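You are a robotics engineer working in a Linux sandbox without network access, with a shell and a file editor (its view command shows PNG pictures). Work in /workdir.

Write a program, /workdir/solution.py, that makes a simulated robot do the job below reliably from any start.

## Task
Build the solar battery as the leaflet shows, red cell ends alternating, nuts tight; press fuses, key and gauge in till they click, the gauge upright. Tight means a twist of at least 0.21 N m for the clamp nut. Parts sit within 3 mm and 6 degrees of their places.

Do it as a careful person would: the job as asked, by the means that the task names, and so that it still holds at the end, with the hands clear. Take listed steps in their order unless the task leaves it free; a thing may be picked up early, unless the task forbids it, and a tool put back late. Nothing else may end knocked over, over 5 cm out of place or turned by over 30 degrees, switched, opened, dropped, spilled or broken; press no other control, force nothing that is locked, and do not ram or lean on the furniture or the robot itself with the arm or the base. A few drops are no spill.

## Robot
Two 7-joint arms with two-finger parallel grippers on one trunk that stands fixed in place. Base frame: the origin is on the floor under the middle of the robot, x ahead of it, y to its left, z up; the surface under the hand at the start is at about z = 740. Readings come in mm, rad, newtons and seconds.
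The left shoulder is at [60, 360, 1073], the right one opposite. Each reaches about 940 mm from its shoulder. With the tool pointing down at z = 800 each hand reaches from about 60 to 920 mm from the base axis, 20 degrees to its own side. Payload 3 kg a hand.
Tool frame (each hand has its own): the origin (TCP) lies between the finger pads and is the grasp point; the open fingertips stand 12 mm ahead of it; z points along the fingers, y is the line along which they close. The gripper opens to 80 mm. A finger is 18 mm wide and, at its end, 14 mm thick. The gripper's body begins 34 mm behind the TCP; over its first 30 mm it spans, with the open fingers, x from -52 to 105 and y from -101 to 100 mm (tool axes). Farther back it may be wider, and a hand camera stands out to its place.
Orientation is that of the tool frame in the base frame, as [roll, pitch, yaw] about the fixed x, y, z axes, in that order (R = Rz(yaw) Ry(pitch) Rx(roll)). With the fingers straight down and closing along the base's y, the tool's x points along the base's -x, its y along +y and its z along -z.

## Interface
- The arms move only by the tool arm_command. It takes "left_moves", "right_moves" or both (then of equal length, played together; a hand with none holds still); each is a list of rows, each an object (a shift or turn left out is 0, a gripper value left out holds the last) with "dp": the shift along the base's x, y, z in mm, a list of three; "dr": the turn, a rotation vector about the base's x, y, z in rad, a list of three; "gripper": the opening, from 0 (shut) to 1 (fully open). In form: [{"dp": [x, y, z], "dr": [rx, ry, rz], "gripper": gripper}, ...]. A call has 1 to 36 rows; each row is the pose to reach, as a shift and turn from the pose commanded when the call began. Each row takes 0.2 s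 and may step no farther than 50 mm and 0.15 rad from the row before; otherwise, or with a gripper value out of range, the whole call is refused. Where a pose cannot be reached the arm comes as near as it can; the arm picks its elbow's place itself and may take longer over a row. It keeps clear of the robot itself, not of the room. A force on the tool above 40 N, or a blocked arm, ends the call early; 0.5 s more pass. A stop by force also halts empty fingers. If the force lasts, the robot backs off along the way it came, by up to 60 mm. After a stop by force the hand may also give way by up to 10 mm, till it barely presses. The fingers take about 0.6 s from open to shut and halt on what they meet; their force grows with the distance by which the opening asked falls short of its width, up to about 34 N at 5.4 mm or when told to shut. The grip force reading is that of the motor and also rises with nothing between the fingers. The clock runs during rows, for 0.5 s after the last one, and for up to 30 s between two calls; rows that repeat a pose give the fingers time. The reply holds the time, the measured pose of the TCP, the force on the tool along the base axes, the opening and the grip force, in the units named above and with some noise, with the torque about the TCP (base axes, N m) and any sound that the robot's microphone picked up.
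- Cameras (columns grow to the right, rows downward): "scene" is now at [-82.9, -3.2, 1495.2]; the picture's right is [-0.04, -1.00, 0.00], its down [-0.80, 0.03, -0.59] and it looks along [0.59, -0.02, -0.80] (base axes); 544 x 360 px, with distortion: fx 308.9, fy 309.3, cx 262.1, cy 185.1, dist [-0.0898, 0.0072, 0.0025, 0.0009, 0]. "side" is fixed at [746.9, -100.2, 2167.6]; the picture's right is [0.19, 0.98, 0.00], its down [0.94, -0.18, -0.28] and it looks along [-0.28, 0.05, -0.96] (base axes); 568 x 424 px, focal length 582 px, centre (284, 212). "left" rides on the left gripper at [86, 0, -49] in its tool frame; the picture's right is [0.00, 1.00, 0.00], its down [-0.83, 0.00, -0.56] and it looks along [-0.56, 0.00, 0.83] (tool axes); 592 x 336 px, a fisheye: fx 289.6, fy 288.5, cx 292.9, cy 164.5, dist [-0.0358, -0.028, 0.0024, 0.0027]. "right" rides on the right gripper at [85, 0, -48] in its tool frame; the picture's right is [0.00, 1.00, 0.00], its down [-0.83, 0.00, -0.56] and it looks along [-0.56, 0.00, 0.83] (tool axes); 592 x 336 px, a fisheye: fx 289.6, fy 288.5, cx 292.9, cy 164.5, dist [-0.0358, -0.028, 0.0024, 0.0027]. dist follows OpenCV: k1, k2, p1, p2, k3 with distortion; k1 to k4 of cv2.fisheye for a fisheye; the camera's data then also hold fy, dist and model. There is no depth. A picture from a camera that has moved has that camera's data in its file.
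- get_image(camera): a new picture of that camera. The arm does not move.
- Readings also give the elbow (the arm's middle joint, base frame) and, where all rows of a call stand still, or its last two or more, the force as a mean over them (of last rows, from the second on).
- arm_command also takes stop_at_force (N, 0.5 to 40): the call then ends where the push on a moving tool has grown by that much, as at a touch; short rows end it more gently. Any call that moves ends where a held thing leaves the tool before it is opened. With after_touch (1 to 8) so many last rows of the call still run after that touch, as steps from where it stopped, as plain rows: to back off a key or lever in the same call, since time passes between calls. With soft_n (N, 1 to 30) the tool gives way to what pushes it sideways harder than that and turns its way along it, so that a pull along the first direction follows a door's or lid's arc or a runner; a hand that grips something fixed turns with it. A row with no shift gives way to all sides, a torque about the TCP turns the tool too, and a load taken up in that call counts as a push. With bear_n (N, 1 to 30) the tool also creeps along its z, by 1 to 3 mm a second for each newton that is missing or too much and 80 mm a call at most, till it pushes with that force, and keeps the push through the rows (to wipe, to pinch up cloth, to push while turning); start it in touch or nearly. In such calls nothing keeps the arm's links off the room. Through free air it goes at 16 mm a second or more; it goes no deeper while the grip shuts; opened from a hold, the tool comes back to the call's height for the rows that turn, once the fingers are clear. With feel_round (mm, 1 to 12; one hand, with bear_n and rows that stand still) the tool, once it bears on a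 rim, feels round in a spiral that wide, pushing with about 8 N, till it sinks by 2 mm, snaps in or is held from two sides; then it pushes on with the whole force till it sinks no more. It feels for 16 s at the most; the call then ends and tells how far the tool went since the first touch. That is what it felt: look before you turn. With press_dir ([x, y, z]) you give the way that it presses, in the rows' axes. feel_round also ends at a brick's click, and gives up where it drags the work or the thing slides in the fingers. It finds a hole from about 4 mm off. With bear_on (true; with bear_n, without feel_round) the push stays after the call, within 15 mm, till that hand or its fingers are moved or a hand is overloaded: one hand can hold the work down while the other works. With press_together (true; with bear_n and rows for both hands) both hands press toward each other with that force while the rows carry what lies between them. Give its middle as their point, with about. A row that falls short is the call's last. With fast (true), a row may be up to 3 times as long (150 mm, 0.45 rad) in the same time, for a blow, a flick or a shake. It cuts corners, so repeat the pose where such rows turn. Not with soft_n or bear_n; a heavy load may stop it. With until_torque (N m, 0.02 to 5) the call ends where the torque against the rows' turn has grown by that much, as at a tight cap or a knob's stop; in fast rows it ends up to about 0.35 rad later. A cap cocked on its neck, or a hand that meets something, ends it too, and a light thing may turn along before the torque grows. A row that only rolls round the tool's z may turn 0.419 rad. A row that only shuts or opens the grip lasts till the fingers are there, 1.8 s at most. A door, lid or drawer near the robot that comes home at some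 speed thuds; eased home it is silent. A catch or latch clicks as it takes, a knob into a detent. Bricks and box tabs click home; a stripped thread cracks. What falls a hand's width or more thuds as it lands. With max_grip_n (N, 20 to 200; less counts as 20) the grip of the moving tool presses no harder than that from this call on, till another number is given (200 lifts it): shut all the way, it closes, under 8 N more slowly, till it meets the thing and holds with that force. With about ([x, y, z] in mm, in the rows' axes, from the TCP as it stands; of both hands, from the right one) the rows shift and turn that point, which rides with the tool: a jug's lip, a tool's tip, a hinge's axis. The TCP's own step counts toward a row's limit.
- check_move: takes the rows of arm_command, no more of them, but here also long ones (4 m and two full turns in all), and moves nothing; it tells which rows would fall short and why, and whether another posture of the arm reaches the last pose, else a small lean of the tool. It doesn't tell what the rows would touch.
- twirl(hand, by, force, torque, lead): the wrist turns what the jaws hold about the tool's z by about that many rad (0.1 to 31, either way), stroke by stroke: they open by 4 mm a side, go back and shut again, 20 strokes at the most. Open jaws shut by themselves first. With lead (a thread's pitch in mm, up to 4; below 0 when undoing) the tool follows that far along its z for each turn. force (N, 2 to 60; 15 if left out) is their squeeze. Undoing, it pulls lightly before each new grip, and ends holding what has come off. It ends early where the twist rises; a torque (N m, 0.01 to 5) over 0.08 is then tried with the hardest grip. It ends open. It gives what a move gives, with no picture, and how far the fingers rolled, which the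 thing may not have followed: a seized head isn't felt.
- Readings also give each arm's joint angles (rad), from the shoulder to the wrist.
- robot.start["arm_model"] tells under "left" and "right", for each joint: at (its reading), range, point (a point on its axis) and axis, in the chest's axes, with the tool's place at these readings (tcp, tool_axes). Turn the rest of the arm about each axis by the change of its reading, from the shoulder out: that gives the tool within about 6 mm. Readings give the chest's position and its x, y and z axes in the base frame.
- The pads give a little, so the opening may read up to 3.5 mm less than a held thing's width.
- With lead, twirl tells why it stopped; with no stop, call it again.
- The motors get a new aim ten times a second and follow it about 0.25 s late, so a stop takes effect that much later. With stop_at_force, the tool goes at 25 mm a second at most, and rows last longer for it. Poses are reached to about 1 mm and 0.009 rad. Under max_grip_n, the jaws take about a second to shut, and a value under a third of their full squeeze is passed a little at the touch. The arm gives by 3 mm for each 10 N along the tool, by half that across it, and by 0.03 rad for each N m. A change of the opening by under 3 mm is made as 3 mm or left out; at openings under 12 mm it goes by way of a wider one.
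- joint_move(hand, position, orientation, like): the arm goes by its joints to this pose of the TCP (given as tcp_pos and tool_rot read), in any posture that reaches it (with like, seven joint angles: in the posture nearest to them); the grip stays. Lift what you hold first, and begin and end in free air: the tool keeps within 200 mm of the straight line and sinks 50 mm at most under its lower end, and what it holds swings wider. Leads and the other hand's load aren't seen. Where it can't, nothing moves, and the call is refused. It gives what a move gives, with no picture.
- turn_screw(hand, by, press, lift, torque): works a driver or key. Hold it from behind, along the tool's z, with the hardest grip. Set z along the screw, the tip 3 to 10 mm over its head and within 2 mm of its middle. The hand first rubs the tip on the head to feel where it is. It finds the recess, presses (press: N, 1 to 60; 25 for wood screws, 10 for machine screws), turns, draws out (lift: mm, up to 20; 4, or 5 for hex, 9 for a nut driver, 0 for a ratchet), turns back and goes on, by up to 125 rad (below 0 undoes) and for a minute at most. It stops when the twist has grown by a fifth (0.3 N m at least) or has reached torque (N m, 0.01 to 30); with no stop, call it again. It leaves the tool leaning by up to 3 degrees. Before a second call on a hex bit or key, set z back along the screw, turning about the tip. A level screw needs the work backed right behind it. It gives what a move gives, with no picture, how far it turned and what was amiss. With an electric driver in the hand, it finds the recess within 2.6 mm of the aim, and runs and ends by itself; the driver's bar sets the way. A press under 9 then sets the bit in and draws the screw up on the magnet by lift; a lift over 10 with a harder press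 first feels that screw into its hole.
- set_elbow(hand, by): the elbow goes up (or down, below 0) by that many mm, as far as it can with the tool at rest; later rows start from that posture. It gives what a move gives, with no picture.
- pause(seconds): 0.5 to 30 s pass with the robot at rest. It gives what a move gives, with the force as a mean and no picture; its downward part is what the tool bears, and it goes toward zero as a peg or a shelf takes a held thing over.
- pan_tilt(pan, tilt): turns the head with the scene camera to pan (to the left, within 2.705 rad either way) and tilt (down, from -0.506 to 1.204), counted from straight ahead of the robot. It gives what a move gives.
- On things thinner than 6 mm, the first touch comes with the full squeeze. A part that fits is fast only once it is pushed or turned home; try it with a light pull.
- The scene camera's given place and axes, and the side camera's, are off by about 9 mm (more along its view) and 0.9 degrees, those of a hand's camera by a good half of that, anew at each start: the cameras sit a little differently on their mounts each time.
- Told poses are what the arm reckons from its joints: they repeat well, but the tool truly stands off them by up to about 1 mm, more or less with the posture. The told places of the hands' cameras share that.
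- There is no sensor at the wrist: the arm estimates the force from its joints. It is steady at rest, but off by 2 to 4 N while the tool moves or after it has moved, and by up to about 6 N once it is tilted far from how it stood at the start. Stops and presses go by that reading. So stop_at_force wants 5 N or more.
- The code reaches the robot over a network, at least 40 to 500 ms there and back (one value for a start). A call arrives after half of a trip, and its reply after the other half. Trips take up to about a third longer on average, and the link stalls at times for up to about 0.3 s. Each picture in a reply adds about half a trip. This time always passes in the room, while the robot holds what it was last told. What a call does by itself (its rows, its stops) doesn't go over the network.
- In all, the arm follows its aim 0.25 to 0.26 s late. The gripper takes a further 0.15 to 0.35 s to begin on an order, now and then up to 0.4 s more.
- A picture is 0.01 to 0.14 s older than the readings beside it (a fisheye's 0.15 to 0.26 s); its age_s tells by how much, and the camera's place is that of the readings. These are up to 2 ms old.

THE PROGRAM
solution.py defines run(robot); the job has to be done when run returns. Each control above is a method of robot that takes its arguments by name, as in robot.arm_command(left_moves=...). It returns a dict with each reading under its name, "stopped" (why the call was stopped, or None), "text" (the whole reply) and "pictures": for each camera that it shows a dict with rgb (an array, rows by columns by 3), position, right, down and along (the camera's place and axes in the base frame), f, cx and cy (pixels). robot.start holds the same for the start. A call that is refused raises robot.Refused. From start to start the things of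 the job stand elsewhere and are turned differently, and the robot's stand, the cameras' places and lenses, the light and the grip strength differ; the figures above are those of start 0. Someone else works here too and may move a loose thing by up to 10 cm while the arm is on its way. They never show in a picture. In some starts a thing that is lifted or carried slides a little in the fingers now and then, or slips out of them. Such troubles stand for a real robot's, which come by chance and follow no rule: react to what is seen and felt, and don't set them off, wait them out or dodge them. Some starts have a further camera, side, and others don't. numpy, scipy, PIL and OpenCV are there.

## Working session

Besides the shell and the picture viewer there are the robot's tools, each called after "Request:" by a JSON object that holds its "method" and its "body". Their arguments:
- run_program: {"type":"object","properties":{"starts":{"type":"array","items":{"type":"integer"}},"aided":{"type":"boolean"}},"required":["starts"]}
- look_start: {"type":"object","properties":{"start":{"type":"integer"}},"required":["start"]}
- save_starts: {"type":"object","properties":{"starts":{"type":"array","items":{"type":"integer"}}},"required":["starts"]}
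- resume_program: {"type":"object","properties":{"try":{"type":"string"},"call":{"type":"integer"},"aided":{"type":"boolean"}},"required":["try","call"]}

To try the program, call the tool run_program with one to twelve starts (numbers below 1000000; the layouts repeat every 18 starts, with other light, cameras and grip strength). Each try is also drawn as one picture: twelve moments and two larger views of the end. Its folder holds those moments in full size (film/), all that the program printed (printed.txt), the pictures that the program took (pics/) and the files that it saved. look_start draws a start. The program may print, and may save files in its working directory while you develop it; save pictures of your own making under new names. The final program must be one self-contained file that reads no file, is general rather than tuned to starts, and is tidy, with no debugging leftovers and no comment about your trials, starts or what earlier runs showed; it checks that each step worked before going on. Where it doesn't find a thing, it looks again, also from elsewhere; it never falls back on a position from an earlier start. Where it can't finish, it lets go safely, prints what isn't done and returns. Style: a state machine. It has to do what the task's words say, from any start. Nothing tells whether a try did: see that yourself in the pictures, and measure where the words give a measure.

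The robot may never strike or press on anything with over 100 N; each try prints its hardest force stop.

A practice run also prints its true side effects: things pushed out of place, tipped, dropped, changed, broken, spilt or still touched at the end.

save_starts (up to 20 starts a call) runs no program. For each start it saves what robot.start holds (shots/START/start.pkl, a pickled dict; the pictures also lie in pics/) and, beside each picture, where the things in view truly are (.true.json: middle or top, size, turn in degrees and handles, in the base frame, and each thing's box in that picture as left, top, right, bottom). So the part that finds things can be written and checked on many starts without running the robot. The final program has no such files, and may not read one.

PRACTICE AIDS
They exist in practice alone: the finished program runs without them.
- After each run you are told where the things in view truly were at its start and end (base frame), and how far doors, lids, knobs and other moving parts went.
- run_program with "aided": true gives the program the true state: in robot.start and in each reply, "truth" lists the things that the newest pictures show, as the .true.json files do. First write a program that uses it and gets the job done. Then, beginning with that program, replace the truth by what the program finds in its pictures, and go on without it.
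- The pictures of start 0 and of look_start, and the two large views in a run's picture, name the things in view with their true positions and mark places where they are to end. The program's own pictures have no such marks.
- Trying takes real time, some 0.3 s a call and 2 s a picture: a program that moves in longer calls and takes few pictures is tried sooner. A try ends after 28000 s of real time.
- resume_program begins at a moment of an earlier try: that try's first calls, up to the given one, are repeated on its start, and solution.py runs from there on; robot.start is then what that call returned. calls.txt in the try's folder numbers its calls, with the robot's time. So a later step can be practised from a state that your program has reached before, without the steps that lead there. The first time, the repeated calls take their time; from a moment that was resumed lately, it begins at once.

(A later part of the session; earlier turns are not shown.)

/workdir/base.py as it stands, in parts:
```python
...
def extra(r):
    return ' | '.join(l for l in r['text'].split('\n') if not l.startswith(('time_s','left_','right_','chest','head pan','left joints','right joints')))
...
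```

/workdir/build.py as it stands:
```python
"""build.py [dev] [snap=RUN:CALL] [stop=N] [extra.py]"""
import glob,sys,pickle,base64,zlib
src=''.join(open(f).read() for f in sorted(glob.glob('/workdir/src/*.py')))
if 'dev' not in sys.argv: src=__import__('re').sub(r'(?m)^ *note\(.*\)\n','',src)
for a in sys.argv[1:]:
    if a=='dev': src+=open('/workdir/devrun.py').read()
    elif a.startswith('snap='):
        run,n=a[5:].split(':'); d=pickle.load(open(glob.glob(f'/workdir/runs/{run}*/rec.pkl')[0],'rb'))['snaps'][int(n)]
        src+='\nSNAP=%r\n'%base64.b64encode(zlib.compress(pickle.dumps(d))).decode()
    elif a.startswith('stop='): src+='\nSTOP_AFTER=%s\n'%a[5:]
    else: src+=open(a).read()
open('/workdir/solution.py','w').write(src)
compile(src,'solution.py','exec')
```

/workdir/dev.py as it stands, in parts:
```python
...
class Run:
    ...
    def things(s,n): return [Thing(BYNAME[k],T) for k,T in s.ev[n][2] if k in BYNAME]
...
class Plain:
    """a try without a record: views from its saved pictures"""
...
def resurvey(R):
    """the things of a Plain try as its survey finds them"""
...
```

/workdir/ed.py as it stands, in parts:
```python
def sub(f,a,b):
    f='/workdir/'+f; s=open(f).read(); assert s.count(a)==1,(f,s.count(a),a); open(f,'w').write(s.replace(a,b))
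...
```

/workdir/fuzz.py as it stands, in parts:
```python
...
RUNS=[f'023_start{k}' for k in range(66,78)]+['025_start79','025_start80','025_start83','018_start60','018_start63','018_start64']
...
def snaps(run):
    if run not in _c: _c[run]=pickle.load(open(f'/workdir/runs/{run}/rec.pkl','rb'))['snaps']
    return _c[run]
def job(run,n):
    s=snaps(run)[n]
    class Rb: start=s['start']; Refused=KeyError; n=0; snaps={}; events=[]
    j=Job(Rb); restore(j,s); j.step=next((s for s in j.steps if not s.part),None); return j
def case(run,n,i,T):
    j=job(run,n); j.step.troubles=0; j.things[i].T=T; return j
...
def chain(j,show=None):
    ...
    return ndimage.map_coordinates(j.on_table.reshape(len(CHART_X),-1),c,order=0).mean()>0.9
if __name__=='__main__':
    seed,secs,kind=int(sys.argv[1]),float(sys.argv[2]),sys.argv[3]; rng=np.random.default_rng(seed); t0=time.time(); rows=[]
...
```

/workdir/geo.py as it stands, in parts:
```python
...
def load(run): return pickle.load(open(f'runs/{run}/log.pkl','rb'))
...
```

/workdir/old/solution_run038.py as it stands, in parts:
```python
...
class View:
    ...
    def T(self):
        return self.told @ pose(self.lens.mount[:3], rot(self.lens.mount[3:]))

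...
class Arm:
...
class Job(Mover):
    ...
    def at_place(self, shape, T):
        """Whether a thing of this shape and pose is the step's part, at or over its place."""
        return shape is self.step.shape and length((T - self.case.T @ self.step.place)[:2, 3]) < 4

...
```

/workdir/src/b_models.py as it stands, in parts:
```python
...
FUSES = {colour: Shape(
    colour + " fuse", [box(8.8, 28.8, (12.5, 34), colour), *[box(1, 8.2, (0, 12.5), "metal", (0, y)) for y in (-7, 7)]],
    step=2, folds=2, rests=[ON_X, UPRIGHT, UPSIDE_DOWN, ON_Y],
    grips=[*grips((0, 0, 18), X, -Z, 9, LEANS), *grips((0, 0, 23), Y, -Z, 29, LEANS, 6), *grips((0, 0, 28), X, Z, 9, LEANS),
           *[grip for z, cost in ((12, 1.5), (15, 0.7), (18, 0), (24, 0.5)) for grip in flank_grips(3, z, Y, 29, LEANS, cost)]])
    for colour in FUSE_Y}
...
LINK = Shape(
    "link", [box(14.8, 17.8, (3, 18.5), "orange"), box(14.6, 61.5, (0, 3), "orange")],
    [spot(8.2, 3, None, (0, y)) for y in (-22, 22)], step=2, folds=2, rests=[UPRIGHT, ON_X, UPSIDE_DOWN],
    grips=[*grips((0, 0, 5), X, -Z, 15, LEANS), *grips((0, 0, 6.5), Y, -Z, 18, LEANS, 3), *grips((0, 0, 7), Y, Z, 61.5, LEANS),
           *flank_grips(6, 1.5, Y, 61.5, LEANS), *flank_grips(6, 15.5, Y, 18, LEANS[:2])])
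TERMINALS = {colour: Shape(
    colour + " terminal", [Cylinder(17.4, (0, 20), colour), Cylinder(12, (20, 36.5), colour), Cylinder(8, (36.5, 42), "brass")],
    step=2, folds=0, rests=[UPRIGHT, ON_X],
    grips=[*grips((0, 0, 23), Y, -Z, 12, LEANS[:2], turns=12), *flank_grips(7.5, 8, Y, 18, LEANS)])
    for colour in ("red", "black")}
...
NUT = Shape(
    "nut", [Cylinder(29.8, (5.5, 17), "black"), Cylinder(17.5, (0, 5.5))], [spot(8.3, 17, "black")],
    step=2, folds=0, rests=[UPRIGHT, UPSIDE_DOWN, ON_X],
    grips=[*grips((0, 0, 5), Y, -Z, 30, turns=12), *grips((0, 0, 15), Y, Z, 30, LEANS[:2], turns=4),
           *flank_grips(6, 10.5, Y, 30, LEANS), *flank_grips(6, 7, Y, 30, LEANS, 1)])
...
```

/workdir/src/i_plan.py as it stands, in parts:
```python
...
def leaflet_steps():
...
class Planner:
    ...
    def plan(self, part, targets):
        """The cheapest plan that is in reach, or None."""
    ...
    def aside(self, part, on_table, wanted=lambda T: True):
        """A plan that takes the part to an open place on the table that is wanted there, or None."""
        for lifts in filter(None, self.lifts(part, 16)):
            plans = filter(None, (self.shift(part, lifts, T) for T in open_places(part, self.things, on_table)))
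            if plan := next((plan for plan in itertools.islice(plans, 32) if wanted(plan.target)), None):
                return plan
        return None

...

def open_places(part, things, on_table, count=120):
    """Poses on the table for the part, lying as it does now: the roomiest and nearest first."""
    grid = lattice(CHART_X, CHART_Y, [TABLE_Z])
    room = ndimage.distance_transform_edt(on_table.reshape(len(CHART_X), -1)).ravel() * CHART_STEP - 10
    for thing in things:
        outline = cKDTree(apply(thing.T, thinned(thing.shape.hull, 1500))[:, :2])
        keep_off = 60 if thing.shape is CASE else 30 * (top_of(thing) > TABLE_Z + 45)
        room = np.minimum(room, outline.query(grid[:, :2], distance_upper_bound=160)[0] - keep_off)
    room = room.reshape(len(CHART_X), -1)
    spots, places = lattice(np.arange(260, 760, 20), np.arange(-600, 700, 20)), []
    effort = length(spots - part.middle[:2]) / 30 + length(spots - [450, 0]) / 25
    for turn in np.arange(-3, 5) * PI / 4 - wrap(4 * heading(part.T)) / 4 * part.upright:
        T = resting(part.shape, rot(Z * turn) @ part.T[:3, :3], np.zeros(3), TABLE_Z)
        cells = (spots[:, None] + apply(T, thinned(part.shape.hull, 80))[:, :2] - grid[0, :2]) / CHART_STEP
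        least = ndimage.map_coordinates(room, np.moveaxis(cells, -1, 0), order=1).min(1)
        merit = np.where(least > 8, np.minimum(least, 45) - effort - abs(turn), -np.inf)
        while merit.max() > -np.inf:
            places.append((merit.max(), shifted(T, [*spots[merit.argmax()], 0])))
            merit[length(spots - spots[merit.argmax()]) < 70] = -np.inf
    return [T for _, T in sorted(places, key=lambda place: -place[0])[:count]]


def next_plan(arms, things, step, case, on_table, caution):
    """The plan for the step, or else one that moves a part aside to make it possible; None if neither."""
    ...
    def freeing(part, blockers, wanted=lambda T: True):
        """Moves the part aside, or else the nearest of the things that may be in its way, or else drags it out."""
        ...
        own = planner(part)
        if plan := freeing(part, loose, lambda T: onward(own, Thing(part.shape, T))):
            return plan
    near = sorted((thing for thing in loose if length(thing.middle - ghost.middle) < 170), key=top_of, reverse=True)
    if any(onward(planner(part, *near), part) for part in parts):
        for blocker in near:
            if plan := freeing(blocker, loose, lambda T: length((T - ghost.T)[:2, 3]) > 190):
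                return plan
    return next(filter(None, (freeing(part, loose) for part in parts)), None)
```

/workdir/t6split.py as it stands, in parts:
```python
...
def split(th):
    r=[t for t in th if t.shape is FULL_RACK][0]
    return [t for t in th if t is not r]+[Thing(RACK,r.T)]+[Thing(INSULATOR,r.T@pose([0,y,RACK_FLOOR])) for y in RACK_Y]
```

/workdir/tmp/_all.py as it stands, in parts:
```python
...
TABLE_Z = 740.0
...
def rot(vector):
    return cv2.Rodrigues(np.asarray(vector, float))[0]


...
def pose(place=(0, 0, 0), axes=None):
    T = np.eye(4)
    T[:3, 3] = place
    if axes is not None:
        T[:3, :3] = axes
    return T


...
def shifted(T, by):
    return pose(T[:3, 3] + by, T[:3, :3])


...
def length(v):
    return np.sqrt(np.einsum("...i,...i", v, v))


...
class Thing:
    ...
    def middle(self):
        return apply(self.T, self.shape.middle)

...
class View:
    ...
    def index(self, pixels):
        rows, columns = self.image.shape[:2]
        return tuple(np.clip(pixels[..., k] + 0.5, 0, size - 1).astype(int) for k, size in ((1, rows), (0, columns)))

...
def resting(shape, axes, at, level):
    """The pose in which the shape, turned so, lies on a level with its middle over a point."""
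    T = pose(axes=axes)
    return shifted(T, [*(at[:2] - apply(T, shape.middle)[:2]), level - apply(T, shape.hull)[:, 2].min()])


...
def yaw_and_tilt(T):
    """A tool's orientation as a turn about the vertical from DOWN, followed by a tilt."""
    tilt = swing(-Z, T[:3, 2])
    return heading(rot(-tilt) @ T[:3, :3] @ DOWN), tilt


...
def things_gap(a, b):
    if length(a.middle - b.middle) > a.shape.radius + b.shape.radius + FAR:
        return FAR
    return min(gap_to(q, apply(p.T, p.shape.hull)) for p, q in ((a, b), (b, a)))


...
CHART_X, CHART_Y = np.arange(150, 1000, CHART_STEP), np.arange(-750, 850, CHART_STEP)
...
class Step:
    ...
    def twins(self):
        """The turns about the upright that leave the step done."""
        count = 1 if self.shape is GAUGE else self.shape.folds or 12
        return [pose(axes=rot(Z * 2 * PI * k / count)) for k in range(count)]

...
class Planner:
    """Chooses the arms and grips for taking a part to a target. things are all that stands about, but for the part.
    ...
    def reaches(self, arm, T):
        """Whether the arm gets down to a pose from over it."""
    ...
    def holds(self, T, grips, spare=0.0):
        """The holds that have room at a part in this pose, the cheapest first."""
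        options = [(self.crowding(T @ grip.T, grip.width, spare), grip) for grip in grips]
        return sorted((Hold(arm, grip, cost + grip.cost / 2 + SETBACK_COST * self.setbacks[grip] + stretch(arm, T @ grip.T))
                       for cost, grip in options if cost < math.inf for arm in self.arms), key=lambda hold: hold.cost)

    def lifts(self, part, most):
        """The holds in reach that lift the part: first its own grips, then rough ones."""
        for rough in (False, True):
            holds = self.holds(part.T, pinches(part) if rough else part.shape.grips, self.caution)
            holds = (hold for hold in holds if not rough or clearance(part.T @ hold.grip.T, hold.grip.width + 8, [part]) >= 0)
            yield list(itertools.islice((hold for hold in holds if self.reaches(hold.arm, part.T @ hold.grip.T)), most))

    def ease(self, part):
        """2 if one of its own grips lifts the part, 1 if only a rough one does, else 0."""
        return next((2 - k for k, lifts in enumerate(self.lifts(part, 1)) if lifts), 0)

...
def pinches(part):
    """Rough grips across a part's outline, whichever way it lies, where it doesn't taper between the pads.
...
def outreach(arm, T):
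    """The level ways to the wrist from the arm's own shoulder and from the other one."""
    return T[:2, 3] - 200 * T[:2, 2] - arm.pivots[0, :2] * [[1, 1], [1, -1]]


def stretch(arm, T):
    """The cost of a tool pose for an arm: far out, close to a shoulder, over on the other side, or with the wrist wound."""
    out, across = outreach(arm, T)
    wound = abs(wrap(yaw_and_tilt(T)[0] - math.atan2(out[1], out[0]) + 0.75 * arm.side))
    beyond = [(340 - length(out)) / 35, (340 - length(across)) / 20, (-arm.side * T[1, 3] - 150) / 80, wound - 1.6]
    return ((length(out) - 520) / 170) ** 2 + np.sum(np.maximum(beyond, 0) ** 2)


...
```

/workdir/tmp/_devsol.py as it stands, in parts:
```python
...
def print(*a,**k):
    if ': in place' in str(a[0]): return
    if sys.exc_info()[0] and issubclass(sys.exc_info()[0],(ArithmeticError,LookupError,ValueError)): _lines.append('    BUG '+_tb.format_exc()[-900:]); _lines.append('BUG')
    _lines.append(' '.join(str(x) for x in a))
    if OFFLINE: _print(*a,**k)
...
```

View /workdir/tmp/a.png

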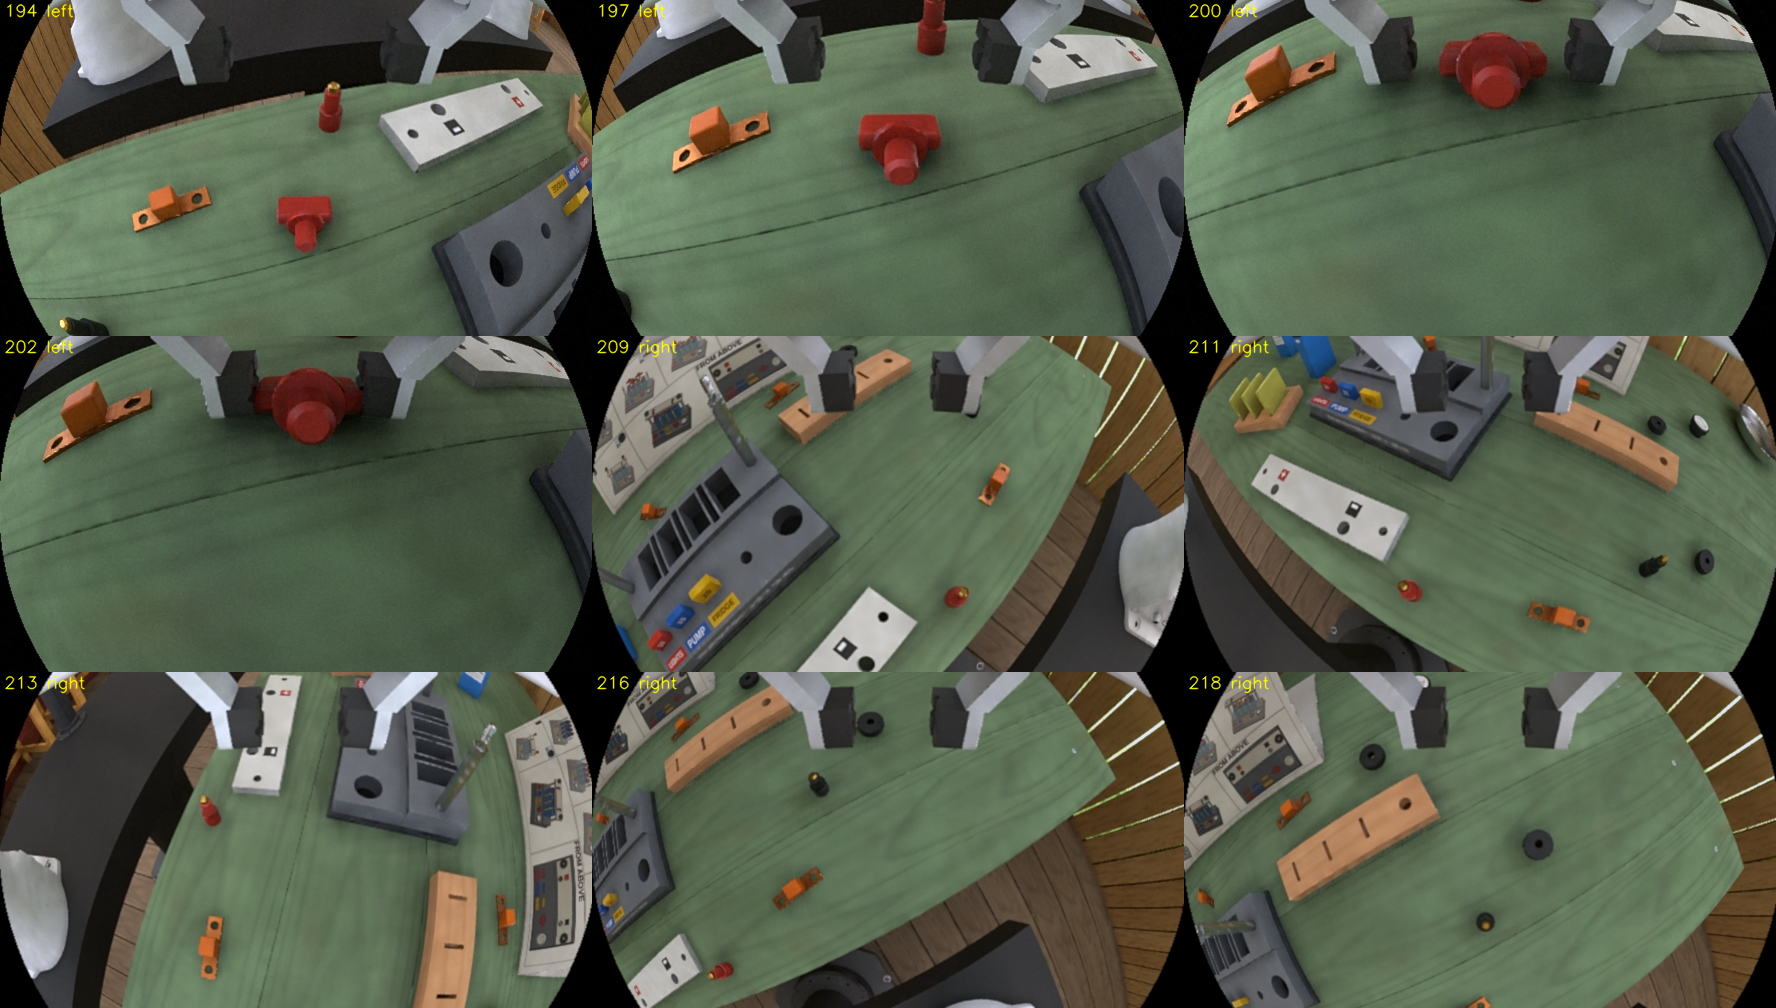

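```bash
cd /workdir && cat > solution.py <<'E'
def run(robot):
    print(robot.start["text"][:1500])
E
sed -n 169,174p runs/038_start125/calls.txt
```

```text
169 336.5 s arm_command
170 336.8 s get_image
171 339.0 s arm_command
172 341.5 s arm_command
173 343.5 s arm_command
174 348.7 s arm_command
```

Request:
{"method": "resume_program", "body": {"try": "038_start125", "call": 172}}

```text
start 125: the program ran to its end; ended at 342 s after 0 calls; force stops 0; side effects: sb key on the floor; picture: runs/040_start125/film.png
truly, at the start (base frame, mm): battery cell middle [566.0, 475.0, 798.0], turned 120.0 degrees; battery cell middle [501.0, 214.0, 798.0], turned 93.0 degrees; battery cell middle [655.0, 265.0, 798.0], turned -125.0 degrees; battery cell middle [529.0, 406.0, 798.0], turned -172.0 degrees; insulating plate middle [358.0, 291.0, 782.0], turned -68.0 degrees; copper link middle [324.0, -292.0, 749.0], turned 98.0 degrees; insulating plate middle [375.0, 249.0, 782.0], turned -68.0 degrees; copper link middle [623.0, 51.0, 749.0], turned -131.0 degrees; insulating plate middle [393.0, 207.0, 782.0], turned -68.0 degrees; copper link middle [632.0, -211.0, 749.0], turned 98.0 degrees; red terminal middle [281.0, -158.0, 761.0], turned -139.0 degrees; black terminal middle [409.0, -364.0, 761.0], turned -15.0 degrees; pressure plate middle [305.0, 8.0, 746.0], turned -84.0 degrees; clamp nut middle [450.0, -448.0, 748.0], turned -8.0 degrees; clamp nut middle [627.0, -338.0, 748.0], turned 158.0 degrees; red fuse middle [318.0, -393.0, 744.0], turned -119.0 degrees
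truly, at the end (base frame, mm): battery cell middle [566.0, 475.0, 798.0], turned 120.0 degrees; battery cell middle [501.0, 214.0, 798.0], turned 93.0 degrees; battery cell middle [655.0, 265.0, 798.0], turned -125.0 degrees; battery cell middle [529.0, 406.0, 798.0], turned -172.0 degrees; insulating plate middle [358.0, 291.0, 782.0], turned -68.0 degrees; copper link middle [324.0, -292.0, 749.0], turned 98.0 degrees; insulating plate middle [375.0, 249.0, 782.0], turned -68.0 degrees; copper link middle [623.0, 51.0, 749.0], turned -131.0 degrees; insulating plate middle [393.0, 207.0, 782.0], turned -68.0 degrees; copper link middle [632.0, -211.0, 749.0], turned 98.0 degrees; red terminal middle [281.0, -158.0, 761.0], turned -139.0 degrees; black terminal middle [409.0, -364.0, 761.0], turned -15.0 degrees; pressure plate middle [305.0, 8.0, 746.0], turned -84.0 degrees; clamp nut middle [450.0, -448.0, 748.0], turned -8.0 degrees; clamp nut middle [627.0, -338.0, 748.0], turned 158.0 degrees; red fuse middle [440.0, 98.0, 777.0], turned 90.0 degrees
time_s: 341.5
left_tcp_pos: [375.6, -180.3, 966.9]
left_tool_rot: [3.138, -0.007, 0.471]
left_contact_force: [-3.4, -0.4, -0.3]
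left_torque: [0.21, -0.53, 0.01]
left_grip_width: 9.3
left_grip_force: 0.1
left_joint angles: [0.658, 0.368, 0.419, 1.888, -0.194, 0.92, -1.501]
left_elbow: [185.0, 221.0, 1341.0]
right_tcp_pos: [419.1, -573.1, 1079.5]
right_tool_rot: [-3.141, -0.005, -3.142]
right_contact_force: [-1.3, 0.3, -0.6]
right_torque: [0.2, -0.28, -0.03]
right_grip_width: 27.5
right_grip_force: 0.2
right_joint angles: [0.035, -0.463, -0.524, 2.457, -0.255, 1.11, -0.326]
right_elbow: [-16.1, -404.0, 1388.0]
left joints allow a turn about the tool's z of: [2.618, -3.665]
chest position: [-0.0, 0.0, 1072.9]
chest axes: [[1.0, 0.0, 0.0], [0.0, 1.0, 0.0], [0.0, 0.0, 1.0]]
head pan, tilt: [0.007, 0.916]
heard: thud
stopped in row 9 (left hand): the held thing left the tool; the commanded pose is now the measured one
```

```bash
cd /workdir && export OMP_NUM_THREADS=1 OPENBLAS_NUM_THREADS=1; cp old/solution_run038.py solution.py; ls shots | tr '\n' ' '; cat ed.py; python3 - <<'E'
from ed import *
sub('src/i_plan.py','''            if plan := next((plan for plan in itertools.islice(plans, 32) if wanted(plan.target)), None):''','''            if plan := next((plan for plan in plans if wanted(plan.target)), None):''')
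sub('src/i_plan.py','def open_places(part, things, on_table, count=120):','def open_places(part, things, on_table, count=200):')
E
cat > t71.py <<'E'
from mksnap import *
R=Plain('038_start142'); j=resurvey(R); start=pickle.load(open('shots/142/start.pkl','rb'))
class Rb: pass
Rb.start=start; arms=[Arm(Rb,'right'),Arm(Rb,'left')]
for s in j.steps[:11]:
    s.part=next(t for t in j.things if t.shape is s.shape and not t.fitted); s.part.T=j.case.T@s.place; s.part.fitted=True
j.step=j.steps[11]
for k in range(4):
    t0=time.process_time(); p=next_plan(arms,j.things,j.step,j.case,j.on_table,0)
    print(p.part.shape.name,p.part.T[:3,3].round(),'->',p.target[:3,3].round(),[h.arm.name for h in p.holds],round(time.process_time()-t0,1))
    p.part.T=p.target
    if j.at_place(p.part.shape,p.target): break
E
python3 t71.py
```

```text
0 1 10 101 105 11 12 125 13 14 142 15 16 17 2 3 4 5 6 7 8 9 def sub(f,a,b):
    f='/workdir/'+f; s=open(f).read(); assert s.count(a)==1,(f,s.count(a),a); open(f,'w').write(s.replace(a,b))
def cut(f,a,b,new):
    """replace from the start of a up to (not including) b"""
    f='/workdir/'+f; s=open(f).read(); i=s.index(a); j=s.index(b,i) if b else len(s); open(f,'w').write(s[:i]+new+s[j:])
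cell [692. 313. 740.] -> [ 580. -220.  740.] ['left'] 8.0
cell [ 580. -220.  740.] -> [671. -16. 747.] ['right'] 0.6
```

```bash
cd /workdir && export OMP_NUM_THREADS=1 OPENBLAS_NUM_THREADS=1; cat > t72.py <<'E'
"""t72.py SEED SECS: whole plan chain on random layout x start posture x jitter; prints failures and extra moves"""
from fuzz import *
import os
seed,secs=int(sys.argv[1]),float(sys.argv[2]); rng=np.random.default_rng(seed); t00=time.time()
SH=sorted(os.listdir('shots'),key=int)
def setup(run,shot,jit):
    j=job(run,min(snaps(run)))
    class Rb: start=pickle.load(open(f'shots/{shot}/start.pkl','rb'))
    j.arms=[Arm(Rb,'right'),Arm(Rb,'left')]
    M=pose([jit[0],jit[1],0])@pose(j.case.T[:3,3])@pose(axes=rot(Z*jit[2]))@pose(-j.case.T[:3,3])
    for t in j.things: t.T=M@t.T
    return j
if __name__=='__main__':
  while time.time()-t00<secs:
    run=RUNS[rng.integers(len(RUNS))]; shot=SH[rng.integers(len(SH))]; jit=np.round(rng.uniform(-1,1,3)*[12,12,0.02],3)
    j=setup(run,shot,jit); extra=[]; t0=time.process_time()
    for j.step in [s for s in j.steps if not s.part]:
        last=[]
        r=chain(j,last.append)
        if r[-1]!='fit': extra.append(f'FAIL {j.steps.index(j.step)} {j.step.shape.name} {r}'); break
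        extra+=[p.part.shape.name.split()[0]+'~'*p.holds[0].grip.rough+'!'*p.dragged for p in last[:-1]]
        p=last[-1]; p.part.T,p.part.fitted,j.step.part=p.target,True,p.part
    print(int(run.split('start')[1])%18,run,shot,jit.tolist(),extra,round(time.process_time()-t0),flush=True)
E
(python3 t72.py 1 1500 > tmp/c1.txt 2>&1 &) ; (python3 t72.py 2 1500 > tmp/c2.txt 2>&1 &) ; sleep 560; cat tmp/c1.txt tmp/c2.txt | sort -n | cut -c1-170
```

```text
0 023_start72 101 [0.228, 0.261, 0.01] ['pressure', 'insulating', 'link'] 17
0 023_start72 105 [-1.855, 2.148, -0.019] ['blue', 'pressure', 'insulating', 'link'] 21
0 023_start72 13 [5.485, -7.49, -0.018] ['blue', 'pressure', 'insulating', 'link'] 20
1 023_start73 0 [0.686, -0.976, -0.018] ['blue', 'cell'] 15
1 023_start73 101 [-5.235, -6.835, 0.006] ['blue'] 15
1 023_start73 13 [6.64, 2.712, 0.017] ['blue'] 14
1 023_start73 6 [-4.461, -4.487, 0.003] ['blue'] 15
2 023_start74 105 [2.729, 7.905, -0.0] ['blue~', 'yellow', 'cell'] 18
2 023_start74 11 [10.811, -8.54, 0.018] ['blue~', 'yellow', 'key'] 20
2 023_start74 14 [10.058, 7.844, 0.015] ['blue~', 'yellow', 'key', 'cell'] 21
2 023_start74 14 [8.463, 2.231, -0.01] ['blue~', 'yellow', 'key', 'cell'] 20
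3 023_start75 10 [2.887, 0.096, 0.017] ['blue', 'yellow'] 18
3 023_start75 14 [-1.651, 8.816, 0.005] ['yellow'] 16
3 023_start75 14 [8.382, 3.466, -0.004] ['yellow'] 15
3 023_start75 142 [-6.561, 4.537, 0.002] ['yellow'] 16
3 023_start75 2 [-10.621, 11.565, -0.002] ['blue', 'yellow'] 18
3 023_start75 9 [7.31, 7.777, 0.002] ['yellow'] 14
4 023_start76 11 [2.243, 8.691, -0.002] ['yellow', 'pressure', 'key'] 14
4 023_start76 17 [-2.256, 11.388, 0.004] ['yellow', 'pressure', 'key'] 15
4 023_start76 2 [3.196, -2.87, 0.009] ['yellow', 'pressure', 'key'] 13
4 023_start76 6 [3.778, 1.494, -0.014] ['yellow', 'pressure', 'key'] 15
4 023_start76 8 [-11.86, -5.7, -0.003] ['yellow', 'pressure', 'key'] 14
5 023_start77 12 [-11.339, 6.084, 0.002] ['yellow', 'insulating'] 17
5 023_start77 6 [-11.83, 3.497, 0.009] ['yellow', 'insulating'] 16
6 018_start60 101 [-10.495, 7.812, -0.013] ['pressure', 'key~', 'link'] 16
6 018_start60 17 [11.128, -8.387, -0.001] ['pressure', 'key~', 'link'] 16
6 018_start60 4 [7.257, -7.408, -0.017] ['pressure', 'key~', 'link'] 14
6 018_start60 5 [-4.836, 7.541, -0.016] ['pressure', 'key~', 'link'] 16
7 025_start79 125 [11.085, -10.574, -0.012] ['blue'] 15
7 025_start79 2 [-9.491, -7.154, 0.015] ['blue', 'key'] 17
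8 025_start80 142 [-6.163, -5.835, -0.017] ['blue'] 16
8 025_start80 142 [5.395, 0.989, -0.009] ['blue'] 15
8 025_start80 3 [11.278, 0.386, -0.015] ['blue'] 16
8 025_start80 9 [-4.745, 2.72, -0.009] ['blue'] 17
8 025_start80 9 [4.063, -1.853, 0.005] ['blue'] 17
9 018_start63 142 [4.394, -2.601, -0.013] ['yellow', 'pressure', 'nut~'] 19
9 018_start63 5 [6.315, 4.749, -0.015] ['yellow', 'pressure', 'nut~'] 19
10 018_start64 1 [-5.882, 2.898, -0.005] ['nut'] 14
10 018_start64 12 [6.496, -10.463, -0.013] ['nut'] 14
10 018_start64 2 [-2.325, -7.117, -0.01] ['nut'] 13
10 018_start64 3 [-7.651, 2.491, -0.015] ['nut'] 13
10 018_start64 6 [10.181, -0.698, 0.008] ['nut', 'nut~'] 16
11 025_start83 11 [-11.837, -8.449, -0.012] ['blue', 'yellow~', 'pressure', 'key', 'link'] 17
11 025_start83 13 [6.381, -2.227, -0.012] ['blue', 'yellow~', 'pressure', 'link'] 14
11 025_start83 16 [1.787, 2.815, 0.0] ['blue', 'yellow~', 'pressure', 'link'] 16
11 025_start83 7 [6.922, -4.723, -0.002] ['blue', 'yellow~', 'pressure', 'link'] 18
12 023_start66 16 [-5.27, -0.355, 0.019] ['key~', 'cell', 'link'] 18
12 023_start66 3 [7.671, 4.399, 0.011] ['key~', 'cell', 'link'] 16
13 023_start67 0 [-4.881, -11.765, 0.013] ['insulating', 'cell', 'nut~', 'nut~'] 18
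13 023_start67 0 [-4.892, 10.252, 0.011] ['insulating', 'cell', 'nut~', 'nut~'] 19
13 023_start67 0 [7.992, -9.614, -0.002] ['key', 'insulating', 'cell', 'nut~', 'nut~'] 18
13 023_start67 10 [4.049, 9.68, 0.015] ['key', 'insulating', 'cell', 'nut~', 'nut~'] 20
13 023_start67 14 [-6.107, 6.444, -0.012] ['insulating', 'cell', 'nut~', 'nut~'] 18
13 023_start67 15 [-3.863, 0.548, -0.011] ['insulating', 'cell', 'nut~', 'nut~'] 18
13 023_start67 17 [-3.797, 1.048, -0.012] ['insulating', 'cell', 'nut~', 'nut~'] 19
14 023_start68 8 [-1.898, 3.96, -0.002] ['blue~', 'yellow', 'key~'] 22
14 023_start68 8 [-4.398, 4.592, -0.013] ['blue~', 'yellow', 'key~'] 20
15 023_start69 101 [8.671, 9.037, -0.001] ['blue~', "FAIL 11 cell ['NONE']"] 9
15 023_start69 12 [8.152, 5.435, -0.005] ['blue~', "FAIL 11 cell ['NONE']"] 11
16 023_start70 105 [8.044, -2.758, 0.019] ['red', 'cell', 'nut'] 15
16 023_start70 17 [-10.734, 11.439, 0.005] ['cell', 'nut'] 26
16 023_start70 2 [-11.074, 4.847, -0.002] ['cell', 'nut'] 14
16 023_start70 6 [-1.84, 7.865, -0.004] ['cell', 'nut'] 15
16 023_start70 7 [-10.824, -2.65, -0.005] ['cell'] 14
17 023_start71 7 [0.266, 9.389, 0.011] ['link'] 12
17 023_start71 9 [-3.175, -9.366, -0.012] ['link', 'link'] 12
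```

```bash
cd /workdir && export OMP_NUM_THREADS=1 OPENBLAS_NUM_THREADS=1; sleep 570; cat tmp/c1.txt tmp/c2.txt | wc -l; cat tmp/c1.txt tmp/c2.txt | grep FAIL | sort -n | cut -c1-170
```

```text
134
15 023_start69 1 [7.904, 11.108, -0.019] ['blue~', "FAIL 11 cell ['NONE']"] 9
15 023_start69 101 [8.671, 9.037, -0.001] ['blue~', "FAIL 11 cell ['NONE']"] 9
15 023_start69 105 [-6.158, -0.76, -0.006] ['blue~', 'gauge~', "FAIL 11 cell ['NONE']"] 16
15 023_start69 11 [4.262, -0.164, 0.017] ['blue~', 'yellow', "FAIL 11 cell ['NONE']"] 13
15 023_start69 12 [8.152, 5.435, -0.005] ['blue~', "FAIL 11 cell ['NONE']"] 11
```

```bash
cd /workdir && sleep 400; cat tmp/c1.txt tmp/c2.txt | wc -l; cat tmp/c1.txt tmp/c2.txt | grep FAIL | grep -v '^15 ' | sort -n | cut -c1-170; cat tmp/c1.txt tmp/c2.txt | grep '^16 ' | cut -c1-120; pgrep -f t72.py
```

```text
175
16 023_start70 6 [-1.84, 7.865, -0.004] ['cell', 'nut'] 15
16 023_start70 101 [2.536, 7.345, 0.005] ['cell', 'nut'] 21
16 023_start70 2 [-11.074, 4.847, -0.002] ['cell', 'nut'] 14
16 023_start70 105 [8.044, -2.758, 0.019] ['red', 'cell', 'nut'] 15
16 023_start70 7 [-10.824, -2.65, -0.005] ['cell'] 14
16 023_start70 17 [-10.734, 11.439, 0.005] ['cell', 'nut'] 26
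16 023_start70 16 [9.172, -9.318, -0.012] ['red~', 'cell', 'nut'] 28
16 023_start70 15 [-6.302, -10.175, 0.01] ['cell'] 14
16 023_start70 10 [-6.155, 0.632, -0.003] ['cell', 'nut'] 26
16 023_start70 7 [-7.644, 5.716, -0.013] ['cell', 'nut'] 15
16 023_start70 17 [8.099, -3.628, 0.014] ['red', 'cell', 'nut'] 28
```

```bash
cd /workdir && export OMP_NUM_THREADS=1 OPENBLAS_NUM_THREADS=1; python3 - <<'E'
from ed import *
sub('src/i_plan.py','''    return next(filter(None, (freeing(part, loose) for part in parts)), None)''','''    return next(filter(None, (freeing(part, loose, lambda T: length((T - part.T)[:2, 3]) > 60) for part in parts)), None)''')
E
cat > t73.py <<'E'
from mksnap import *
import os
print([n for n,_,_ in (lambda s:s[min(s)]['things'])(pickle.load(open('runs/023_start69/rec.pkl','rb'))['snaps'])].count('cell'),'cells in the old snapshot')
rng=np.random.default_rng(0); SH=sorted(os.listdir('shots'),key=int)
R=Plain('038_start141'); j0=resurvey(R)
for k in range(8):
    M=pose([*rng.uniform(-12,12,2),0]); things=[Thing(t.shape,M@t.T) for t in j0.things]; case=things[0]; shot=SH[rng.integers(len(SH))]
    class Rb: start=pickle.load(open(f'shots/{shot}/start.pkl','rb'))
    arms=[Arm(Rb,'right'),Arm(Rb,'left')]; extra=[]
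    for step in leaflet_steps():
        for _ in range(7):
            p=next_plan(arms,things,step,case,j0.on_table,0)
            if not p: break
            p.part.T=p.target
            if p.part.shape is step.shape and length((p.target-case.T@step.place)[:2,3])<4: p.part.fitted=True; break
            extra.append(p.part.shape.name)
        if not p or not p.part.fitted: extra.append('FAIL '+step.shape.name); break
    print(shot,extra,flush=True)
E
(python3 t73.py > tmp/c3.txt 2>&1 &); cat verify.sh; ./verify.sh 038 2>&1 | tail -30; cat tmp/c3.txt
```

```text
#!/bin/bash
export OMP_NUM_THREADS=1 OPENBLAS_NUM_THREADS=1; cd /workdir
ls runs | grep "^$1" | xargs -P2 -n3 python3 verify.py 2>&1 | sort
python3 - <<F
import cv2,glob,numpy as np
a=[cv2.imread(f) for f in sorted(glob.glob('tmp/v_$1*.png'))]; a+=[0*a[0]]*(len(a)%2)
cv2.imwrite('tmp/a.png',np.vstack([np.hstack(a[k:k+2]) for k in range(0,len(a),2)]))
F
    v=max(c[-4:],key=lambda v:(v.eye-g.middle)[2]/length(v.eye-g.middle)**2); F=fit(GAUGE,g.T,[v],NEAR,o); F=F@pose(axes=rot(Z*(heading(T)-heading(F))))
  File "/workdir/verify.py", line 30, in <module>
038_start134  red 1.0mm 2d q0.89 blue 0.7mm 1d q0.85 yellow 0.7mm 1d q0.85 key 0.8mm 1d q0.84 gauge 0.6mm 1d q0.81 dial 0d
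038_start135  red 1.0mm 2d q0.79 blue 0.8mm 1d q0.80 yellow 0.8mm 1d q0.78 key 1.3mm 1d q0.80 gauge 0.3mm 1d q0.84 dial -1d
038_start136  red 0.8mm 0d q0.85 blue 0.9mm 2d q0.83 yellow 0.8mm 0d q0.83 key 1.0mm 1d q0.80 gauge 0.5mm 1d q0.80 dial -1d
038_start137  red 1.4mm 1d q0.79 blue 0.5mm 1d q0.78 yellow 0.5mm 1d q0.84 key 1.3mm 1d q0.82 gauge 0.6mm 1d q0.77 dial -0d
038_start138  red 1.1mm 1d q0.82 blue 0.8mm 2d q0.87 yellow 1.2mm 1d q0.89 key 0.4mm 1d q0.82 gauge 1.2mm 1d q0.84 dial -0d
038_start139  red 0.6mm 1d q0.81 blue 0.7mm 1d q0.82 yellow 1.0mm 1d q0.80 key 1.4mm 1d q0.75 gauge 0.5mm 1d q0.81 dial 1d
038_start140  red 1.4mm 1d q0.74 blue 1.9mm 2d q0.79 yellow 0.7mm 3d q0.76 key 2.0mm 1d q0.77 gauge 0.5mm 1d q0.79 dial -2d
038_start141  red 0.8mm 1d q0.82 blue 0.8mm 1d q0.83 yellow 0.6mm 1d q0.90 key 1.3mm 0d q0.82 gauge 0.4mm 1d q0.87 dial 2d
038_start142  red 0.8mm 2d q0.85 blue 1.8mm 1d q0.80 yellow 1.7mm 3d q0.81 key 1.7mm 3d q0.76 gauge 0.7mm 0d q0.76 dial 0d
Traceback (most recent call last):
ValueError: max() iterable argument is empty
3 cells in the old snapshot
6 ['blue fuse', 'yellow fuse', 'link', 'nut']
0 ['FAIL blue fuse']
142 ['blue fuse', 'link', 'nut']
16 ['blue fuse', 'link', 'nut']
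8 ['blue fuse', 'link']
```

```bash
cd /workdir && export OMP_NUM_THREADS=1 OPENBLAS_NUM_THREADS=1; python3 verify.py 038_start132 038_start133; python3 verify2.py 038_start137 038_start140 | tail -4; cat tmp/c3.txt; cat > t74.py <<'E'
from mksnap import *
import os
rng=np.random.default_rng(0); SH=sorted(os.listdir('shots'),key=int)
R=Plain('038_start141'); j0=resurvey(R)
for k in range(2): jit=rng.uniform(-12,12,2); shot=SH[rng.integers(len(SH))]
print(jit,shot)
M=pose([*jit,0]); things=[Thing(t.shape,M@t.T) for t in j0.things]; case=things[0]
class Rb: start=pickle.load(open(f'shots/{shot}/start.pkl','rb'))
arms=[Arm(Rb,'right'),Arm(Rb,'left')]
print([(t.shape.name,t.middle.round().tolist()) for t in things])
for step in leaflet_steps()[:2]:
    for _ in range(7):
        p=next_plan(arms,things,step,case,j0.on_table,0)
        if not p: print('NONE'); break
        print(step.shape.name,':',p.part.shape.name,p.part.middle.round(),'->',p.target[:3,3].round(),[h.arm.name for h in p.holds],p.holds[0].grip.rough,p.dragged)
        p.part.T=p.target
        if p.part.shape is step.shape and length((p.target-case.T@step.place)[:2,3])<4: p.part.fitted=True; break
t=next(t for t in things if t.shape is step.shape)
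P=Planner(arms,[x for x in things if x is not t],Counter())
print('ease',P.ease(t),[(o.shape.name,round(things_gap(t,o))) for o in P.things if things_gap(t,o)<20])
for name,gs in (('own',t.shape.grips),('rough',pinches(t))):
    hs=P.holds(t.T,gs); print(name,len(hs))
    for h in hs[:10]:
        T=t.T@h.grip.T; print('  ',h.arm.name,round(h.cost,1),T[:3,2].round(2),round(np.degrees(yaw_and_tilt(T)[0])),round(stretch(h.arm,T),1),round(length(outreach(h.arm,T)[0])),P.reaches(h.arm,T))
for tw in step.twins():
    target=case.T@step.place@tw
    print([(h.arm.name,round(h.cost),P.reaches(h.arm,target@h.grip.T)) for h in P.holds(target,step.shape.grips)])
E
python3 t74.py
```

```text
038_start132  red 1.0mm 2d q0.78 blue 0.8mm 0d q0.82 yellow 1.1mm 1d q0.79 key 0.6mm 1d q0.76 gauge 0.9mm 1d q0.79 dial 1d
038_start133  red 0.4mm 1d q0.81 blue 0.4mm 2d q0.86 yellow 0.5mm 2d q0.89 key 1.9mm 1d q0.83 gauge 0.8mm 1d q0.76 dial -1d
038_start137 589 [0.59, 0.75, 0.58, 0.28, 0.24]
038_start140 608 [0.7, 0.67, 0.55, 0.73, 0.68]
3 cells in the old snapshot
6 ['blue fuse', 'yellow fuse', 'link', 'nut']
0 ['FAIL blue fuse']
142 ['blue fuse', 'link', 'nut']
16 ['blue fuse', 'link', 'nut']
8 ['blue fuse', 'link']
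101 ['FAIL blue fuse']
0 ['blue fuse', 'cell', 'link', 'nut']
11 ['blue fuse', 'yellow fuse', 'link', 'nut']
[-11.6    7.52] 0
[('case', [470.0, -42.0, 821.0]), ('leaflet', [751.0, -122.0, 871.0]), ('wooden block', [538.0, -317.0, 751.0]), ('pressure plate', [283.0, 187.0, 746.0]), ('rack', [453.0, 179.0, 750.0]), ('cell', [448.0, 353.0, 799.0]), ('cell', [401.0, 432.0, 799.0]), ('cell', [638.0, 240.0, 799.0]), ('cell', [561.0, 318.0, 799.0]), ('nut', [322.0, -461.0, 748.0]), ('yellow fuse', [358.0, -394.0, 744.0]), ('link', [665.0, -471.0, 749.0]), ('link', [295.0, -9.0, 749.0]), ('nut', [618.0, -204.0, 748.0]), ('blue fuse', [244.0, -359.0, 744.0]), ('red fuse', [398.0, -257.0, 744.0]), ('gauge', [273.0, -294.0, 753.0]), ('link', [597.0, -76.0, 749.0]), ('key', [424.0, -535.0, 750.0]), ('black terminal', [322.0, -236.0, 761.0]), ('red terminal', [267.0, -87.0, 761.0]), ('insulating plate', [448.0, 224.0, 783.0]), ('insulating plate', [453.0, 179.0, 783.0]), ('insulating plate', [458.0, 134.0, 783.0])]
red fuse : red fuse [ 398. -257.  744.] -> [428.  56. 760.] ['right', 'left'] False False
NONE
ease 0 []
own 102
   right 13.0 [-0.27 -0.34 -0.9 ] -128 10.8 252 False
   right 14.5 [-0.18 -0.23 -0.96] 52 12.9 229 False
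   right 14.6 [-0.18 -0.23 -0.96] 52 13.4 227 False
   right 14.7 [-0.18 -0.23 -0.96] 52 13.8 225 False
   right 15.4 [-0.27 -0.34 -0.9 ] -128 11.2 250 False
   right 16.0 [-0.18 -0.23 -0.96] 52 14.8 220 False
   right 16.7 [-0.18 -0.23 -0.96] -128 15.1 229 False
   right 16.8 [-0.18 -0.23 -0.96] -128 15.6 227 False
   right 17.6 [-0.18 -0.23 -0.96] -128 16.1 225 False
   right 18.9 [-0.09 -0.12 -0.99] 52 17.7 207 False
rough 832
   right 16.4 [-0.49  0.28 -0.83] -30 4.0 289 False
   right 16.8 [-0.55 -0.15 -0.83] 15 3.3 296 False
   right 16.9 [-0.55  0.15 -0.83] -15 3.3 296 False
   right 17.7 [-0.4   0.4  -0.83] -45 5.3 277 False
   right 18.0 [-0.49  0.28 -0.83] -30 3.7 292 False
   right 18.6 [-0.55  0.15 -0.83] -15 3.0 300 False
   right 18.7 [-0.55 -0.15 -0.83] 15 3.6 293 False
   right 18.7 [-0.49  0.28 -0.83] -30 4.4 285 False
   right 18.9 [-0.55  0.15 -0.83] -15 3.7 292 False
   right 19.2 [-0.4   0.4  -0.83] -45 4.9 280 False
[('right', 0, True), ('left', 0, True), ('left', 1, True), ('right', 1, np.True_), ('right', 1, True), ('left', 1, np.True_), ('left', 1, True), ('right', 1, np.True_), ('left', 2, True), ('right', 2, np.True_), ('left', 2, False), ('right', 2, False), ('left', 3, False), ('right', 3, False), ('left', 3, False), ('right', 3, False), ('right', 3, False), ('left', 4, False), ('right', 4, np.True_), ('left', 4, False)]
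[('right', 0, True), ('left', 0, True), ('left', 1, True), ('right', 1, np.True_), ('right', 1, True), ('left', 1, np.True_), ('left', 1, True), ('right', 1, np.True_), ('left', 2, True), ('right', 2, np.True_), ('left', 2, False), ('right', 2, False), ('left', 3, False), ('right', 3, False), ('left', 3, False), ('right', 3, False), ('right', 3, False), ('left', 4, False), ('right', 4, np.True_), ('left', 4, False)]
```

```bash
cd /workdir && export OMP_NUM_THREADS=1 OPENBLAS_NUM_THREADS=1; grep -n "def grips" -A28 src/b_models.py; cat > t75.py <<'E'
from mksnap import *
import dev
R=Plain('038_start141'); j=resurvey(R)
on=j.on_table.reshape(len(CHART_X),-1); print('front edge',[ (y,CHART_X[on[:,np.abs(CHART_Y-y).argmin()].argmax()]) for y in (-450,-360,-250,0,360)])
class Rb: start=pickle.load(open('shots/15/start.pkl','rb'))
arms=[Arm(Rb,'right'),Arm(Rb,'left')]; rng=np.random.default_rng(0)
for shape in (FUSES['blue'],NUT,LINK,TERMINALS['red']):
    print(shape.name)
    for x in (225,240,255,270):
        row=''
        for y in (-460,-410,-360,-310,-260):
            for yaw in (0.3,1.2):
                rest=next(t for t in j.things if t.shape is shape).T[:3,:3]
                t=Thing(shape,resting(shape,rot(Z*yaw)@rest,np.array([x,y,0.]),TABLE_Z)); t.T=shifted(t.T,(np.array([x,y,0])-t.middle)*[1,1,0])
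                row+=str(Planner(arms,[j.case],Counter()).ease(t))
            row+=' '
        print(' ',x,row,flush=True)
E
time python3 t75.py
```

```text
137:def grips(tips, closing, approach, width, leans=(), cost=0.0, turns=2):
138-    """The fingers come along approach till their tips reach a point, at each of the turns about that line and
139-    leaning either way about the line along which they close."""
140-    found = []
141-    for k, lean in itertools.product(range(turns), (0, *leans, *-np.array(leans))):
142-        y = rot(approach * 2 * PI * k / turns) @ closing
143-        z = rot(y * lean) @ approach
144-        pad = np.array(tips) - approach * (9 * math.cos(lean) + 8.5 * abs(math.sin(lean)))
145-        found.append(Grip(pose(pad - 3 * z, np.array([np.cross(y, z), y, z]).T), width, cost + 6 * abs(lean),
146-                          DOWN @ [np.cross(y, approach), y, approach]))
147-    return found
148-
149-
150-def flank_grips(depth, z, closing, width, leans, cost=0.0):
151-    """The fingers come from either side at a height, till their tips are that deep past the part's axis."""
152-    across = np.cross(closing, Z)
153-    return [grip for way in (across, -across) for grip in grips(way * depth + Z * z, closing, way, width, leans, cost)]
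154-
155-
156-class Shape:
157-    """A rigid thing, upright as in the leaflet, with its origin under its middle.
158-
159-    marks are flat patches and holes on faces that look up. rests are the turns in which it can lie, the usual one
160-    first. folds is the number of turns about z that leave it alike, 0 for a round thing.
161-    """
162-
163-    def __init__(self, name, solids, marks=(), step=2.5, folds=1, rests=((0, 0, 0),), grips=()):
164-        self.name, self.solids, self.marks, self.step = name, solids, marks, step
165-        self.folds, self.rests, self.grips = folds, [rot(r) for r in rests], grips
front edge [(-450, np.float64(245.0)), (-360, np.float64(245.0)), (-250, np.float64(245.0)), (0, np.float64(245.0)), (360, np.float64(245.0))]
blue fuse
  225 11 00 00 11 11 
  240 11 11 00 11 21 
  255 11 11 11 11 21 
  270 12 11 11 11 21 
nut
  225 11 00 00 11 11 
  240 11 11 00 11 11 
  255 11 11 11 11 11 
  270 11 11 11 11 11 
link
  225 11 00 00 11 21 
  240 11 11 00 11 22 
  255 12 11 11 21 22 
  270 12 11 11 22 22 
red terminal
  225 11 00 00 11 11 
  240 11 11 00 11 11 
  255 11 11 11 11 22 
  270 11 11 11 11 22 
real	3m40.288s
user	3m38.622s
sys	0m0.450s
```

```bash
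cd /workdir && export OMP_NUM_THREADS=1 OPENBLAS_NUM_THREADS=1; pgrep -af python3; diff -r old/src_run038 src; cat > t76.py <<'E'
from mksnap import *
R=Plain('038_start141'); j=resurvey(R)
class Rb: start=pickle.load(open('shots/15/start.pkl','rb'))
arms=[Arm(Rb,'right'),Arm(Rb,'left')]
f=next(t for t in j.things if t.shape is FUSES['blue']); print(f.middle.round(1))
for dx in (0,-3,-6,-9):
    t=Thing(f.shape,shifted(f.T,X*dx)); lifts=list(Planner(arms,[x for x in j.things if x is not f],Counter()).lifts(t,50))
    print(dx,[len(l) for l in lifts],[round(length(outreach(h.arm,t.T@h.grip.T)[0])) for l in lifts for h in l][:6])
E
python3 t76.py
```

```text
diff -r old/src_run038/i_plan.py src/i_plan.py
164c164
<             if plan := next((plan for plan in itertools.islice(plans, 32) if wanted(plan.target)), None):
---
>             if plan := next((plan for plan in plans if wanted(plan.target)), None):
269c269
< def open_places(part, things, on_table, count=120):
---
> def open_places(part, things, on_table, count=200):
344c344
<     return next(filter(None, (freeing(part, loose) for part in parts)), None)
---
>     return next(filter(None, (freeing(part, loose, lambda T: length((T - part.T)[:2, 3]) > 60) for part in parts)), None)
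[ 255.3 -366.7  744.4]
0 [0, 9] [308, 307, 312, 310, 311, 306]
-3 [0, 4] [307, 309, 308, 311]
-6 [0, 2] [306, 308]
-9 [0, 0] []
```

```bash
cd /workdir && export OMP_NUM_THREADS=1 OPENBLAS_NUM_THREADS=1; python3 build.py dev && timeout 500 python3 smoke.py 16 2>&1 | tail -4; python3 build.py && python3 lint.py; wc -l solution.py; cp solution.py old/solution_run041.py; cp -r src old/src_run041
```

```text
@515 nut at [ 506. -343.  749.] right w30 p[ 0.  0. 17.] z[ 0.  0. -1.] to [669. -60. 886.] yaw -0.0 cpu 22
the battery is built
calls 548 cpu 22 done 20 troubles []
start 16 calls 350 rows 2530
once: []
undefined: set()
2402 lines; long: []
comments: [' alone, its middle is only half as high.']
blank runs [] hdr []
2401 solution.py
```

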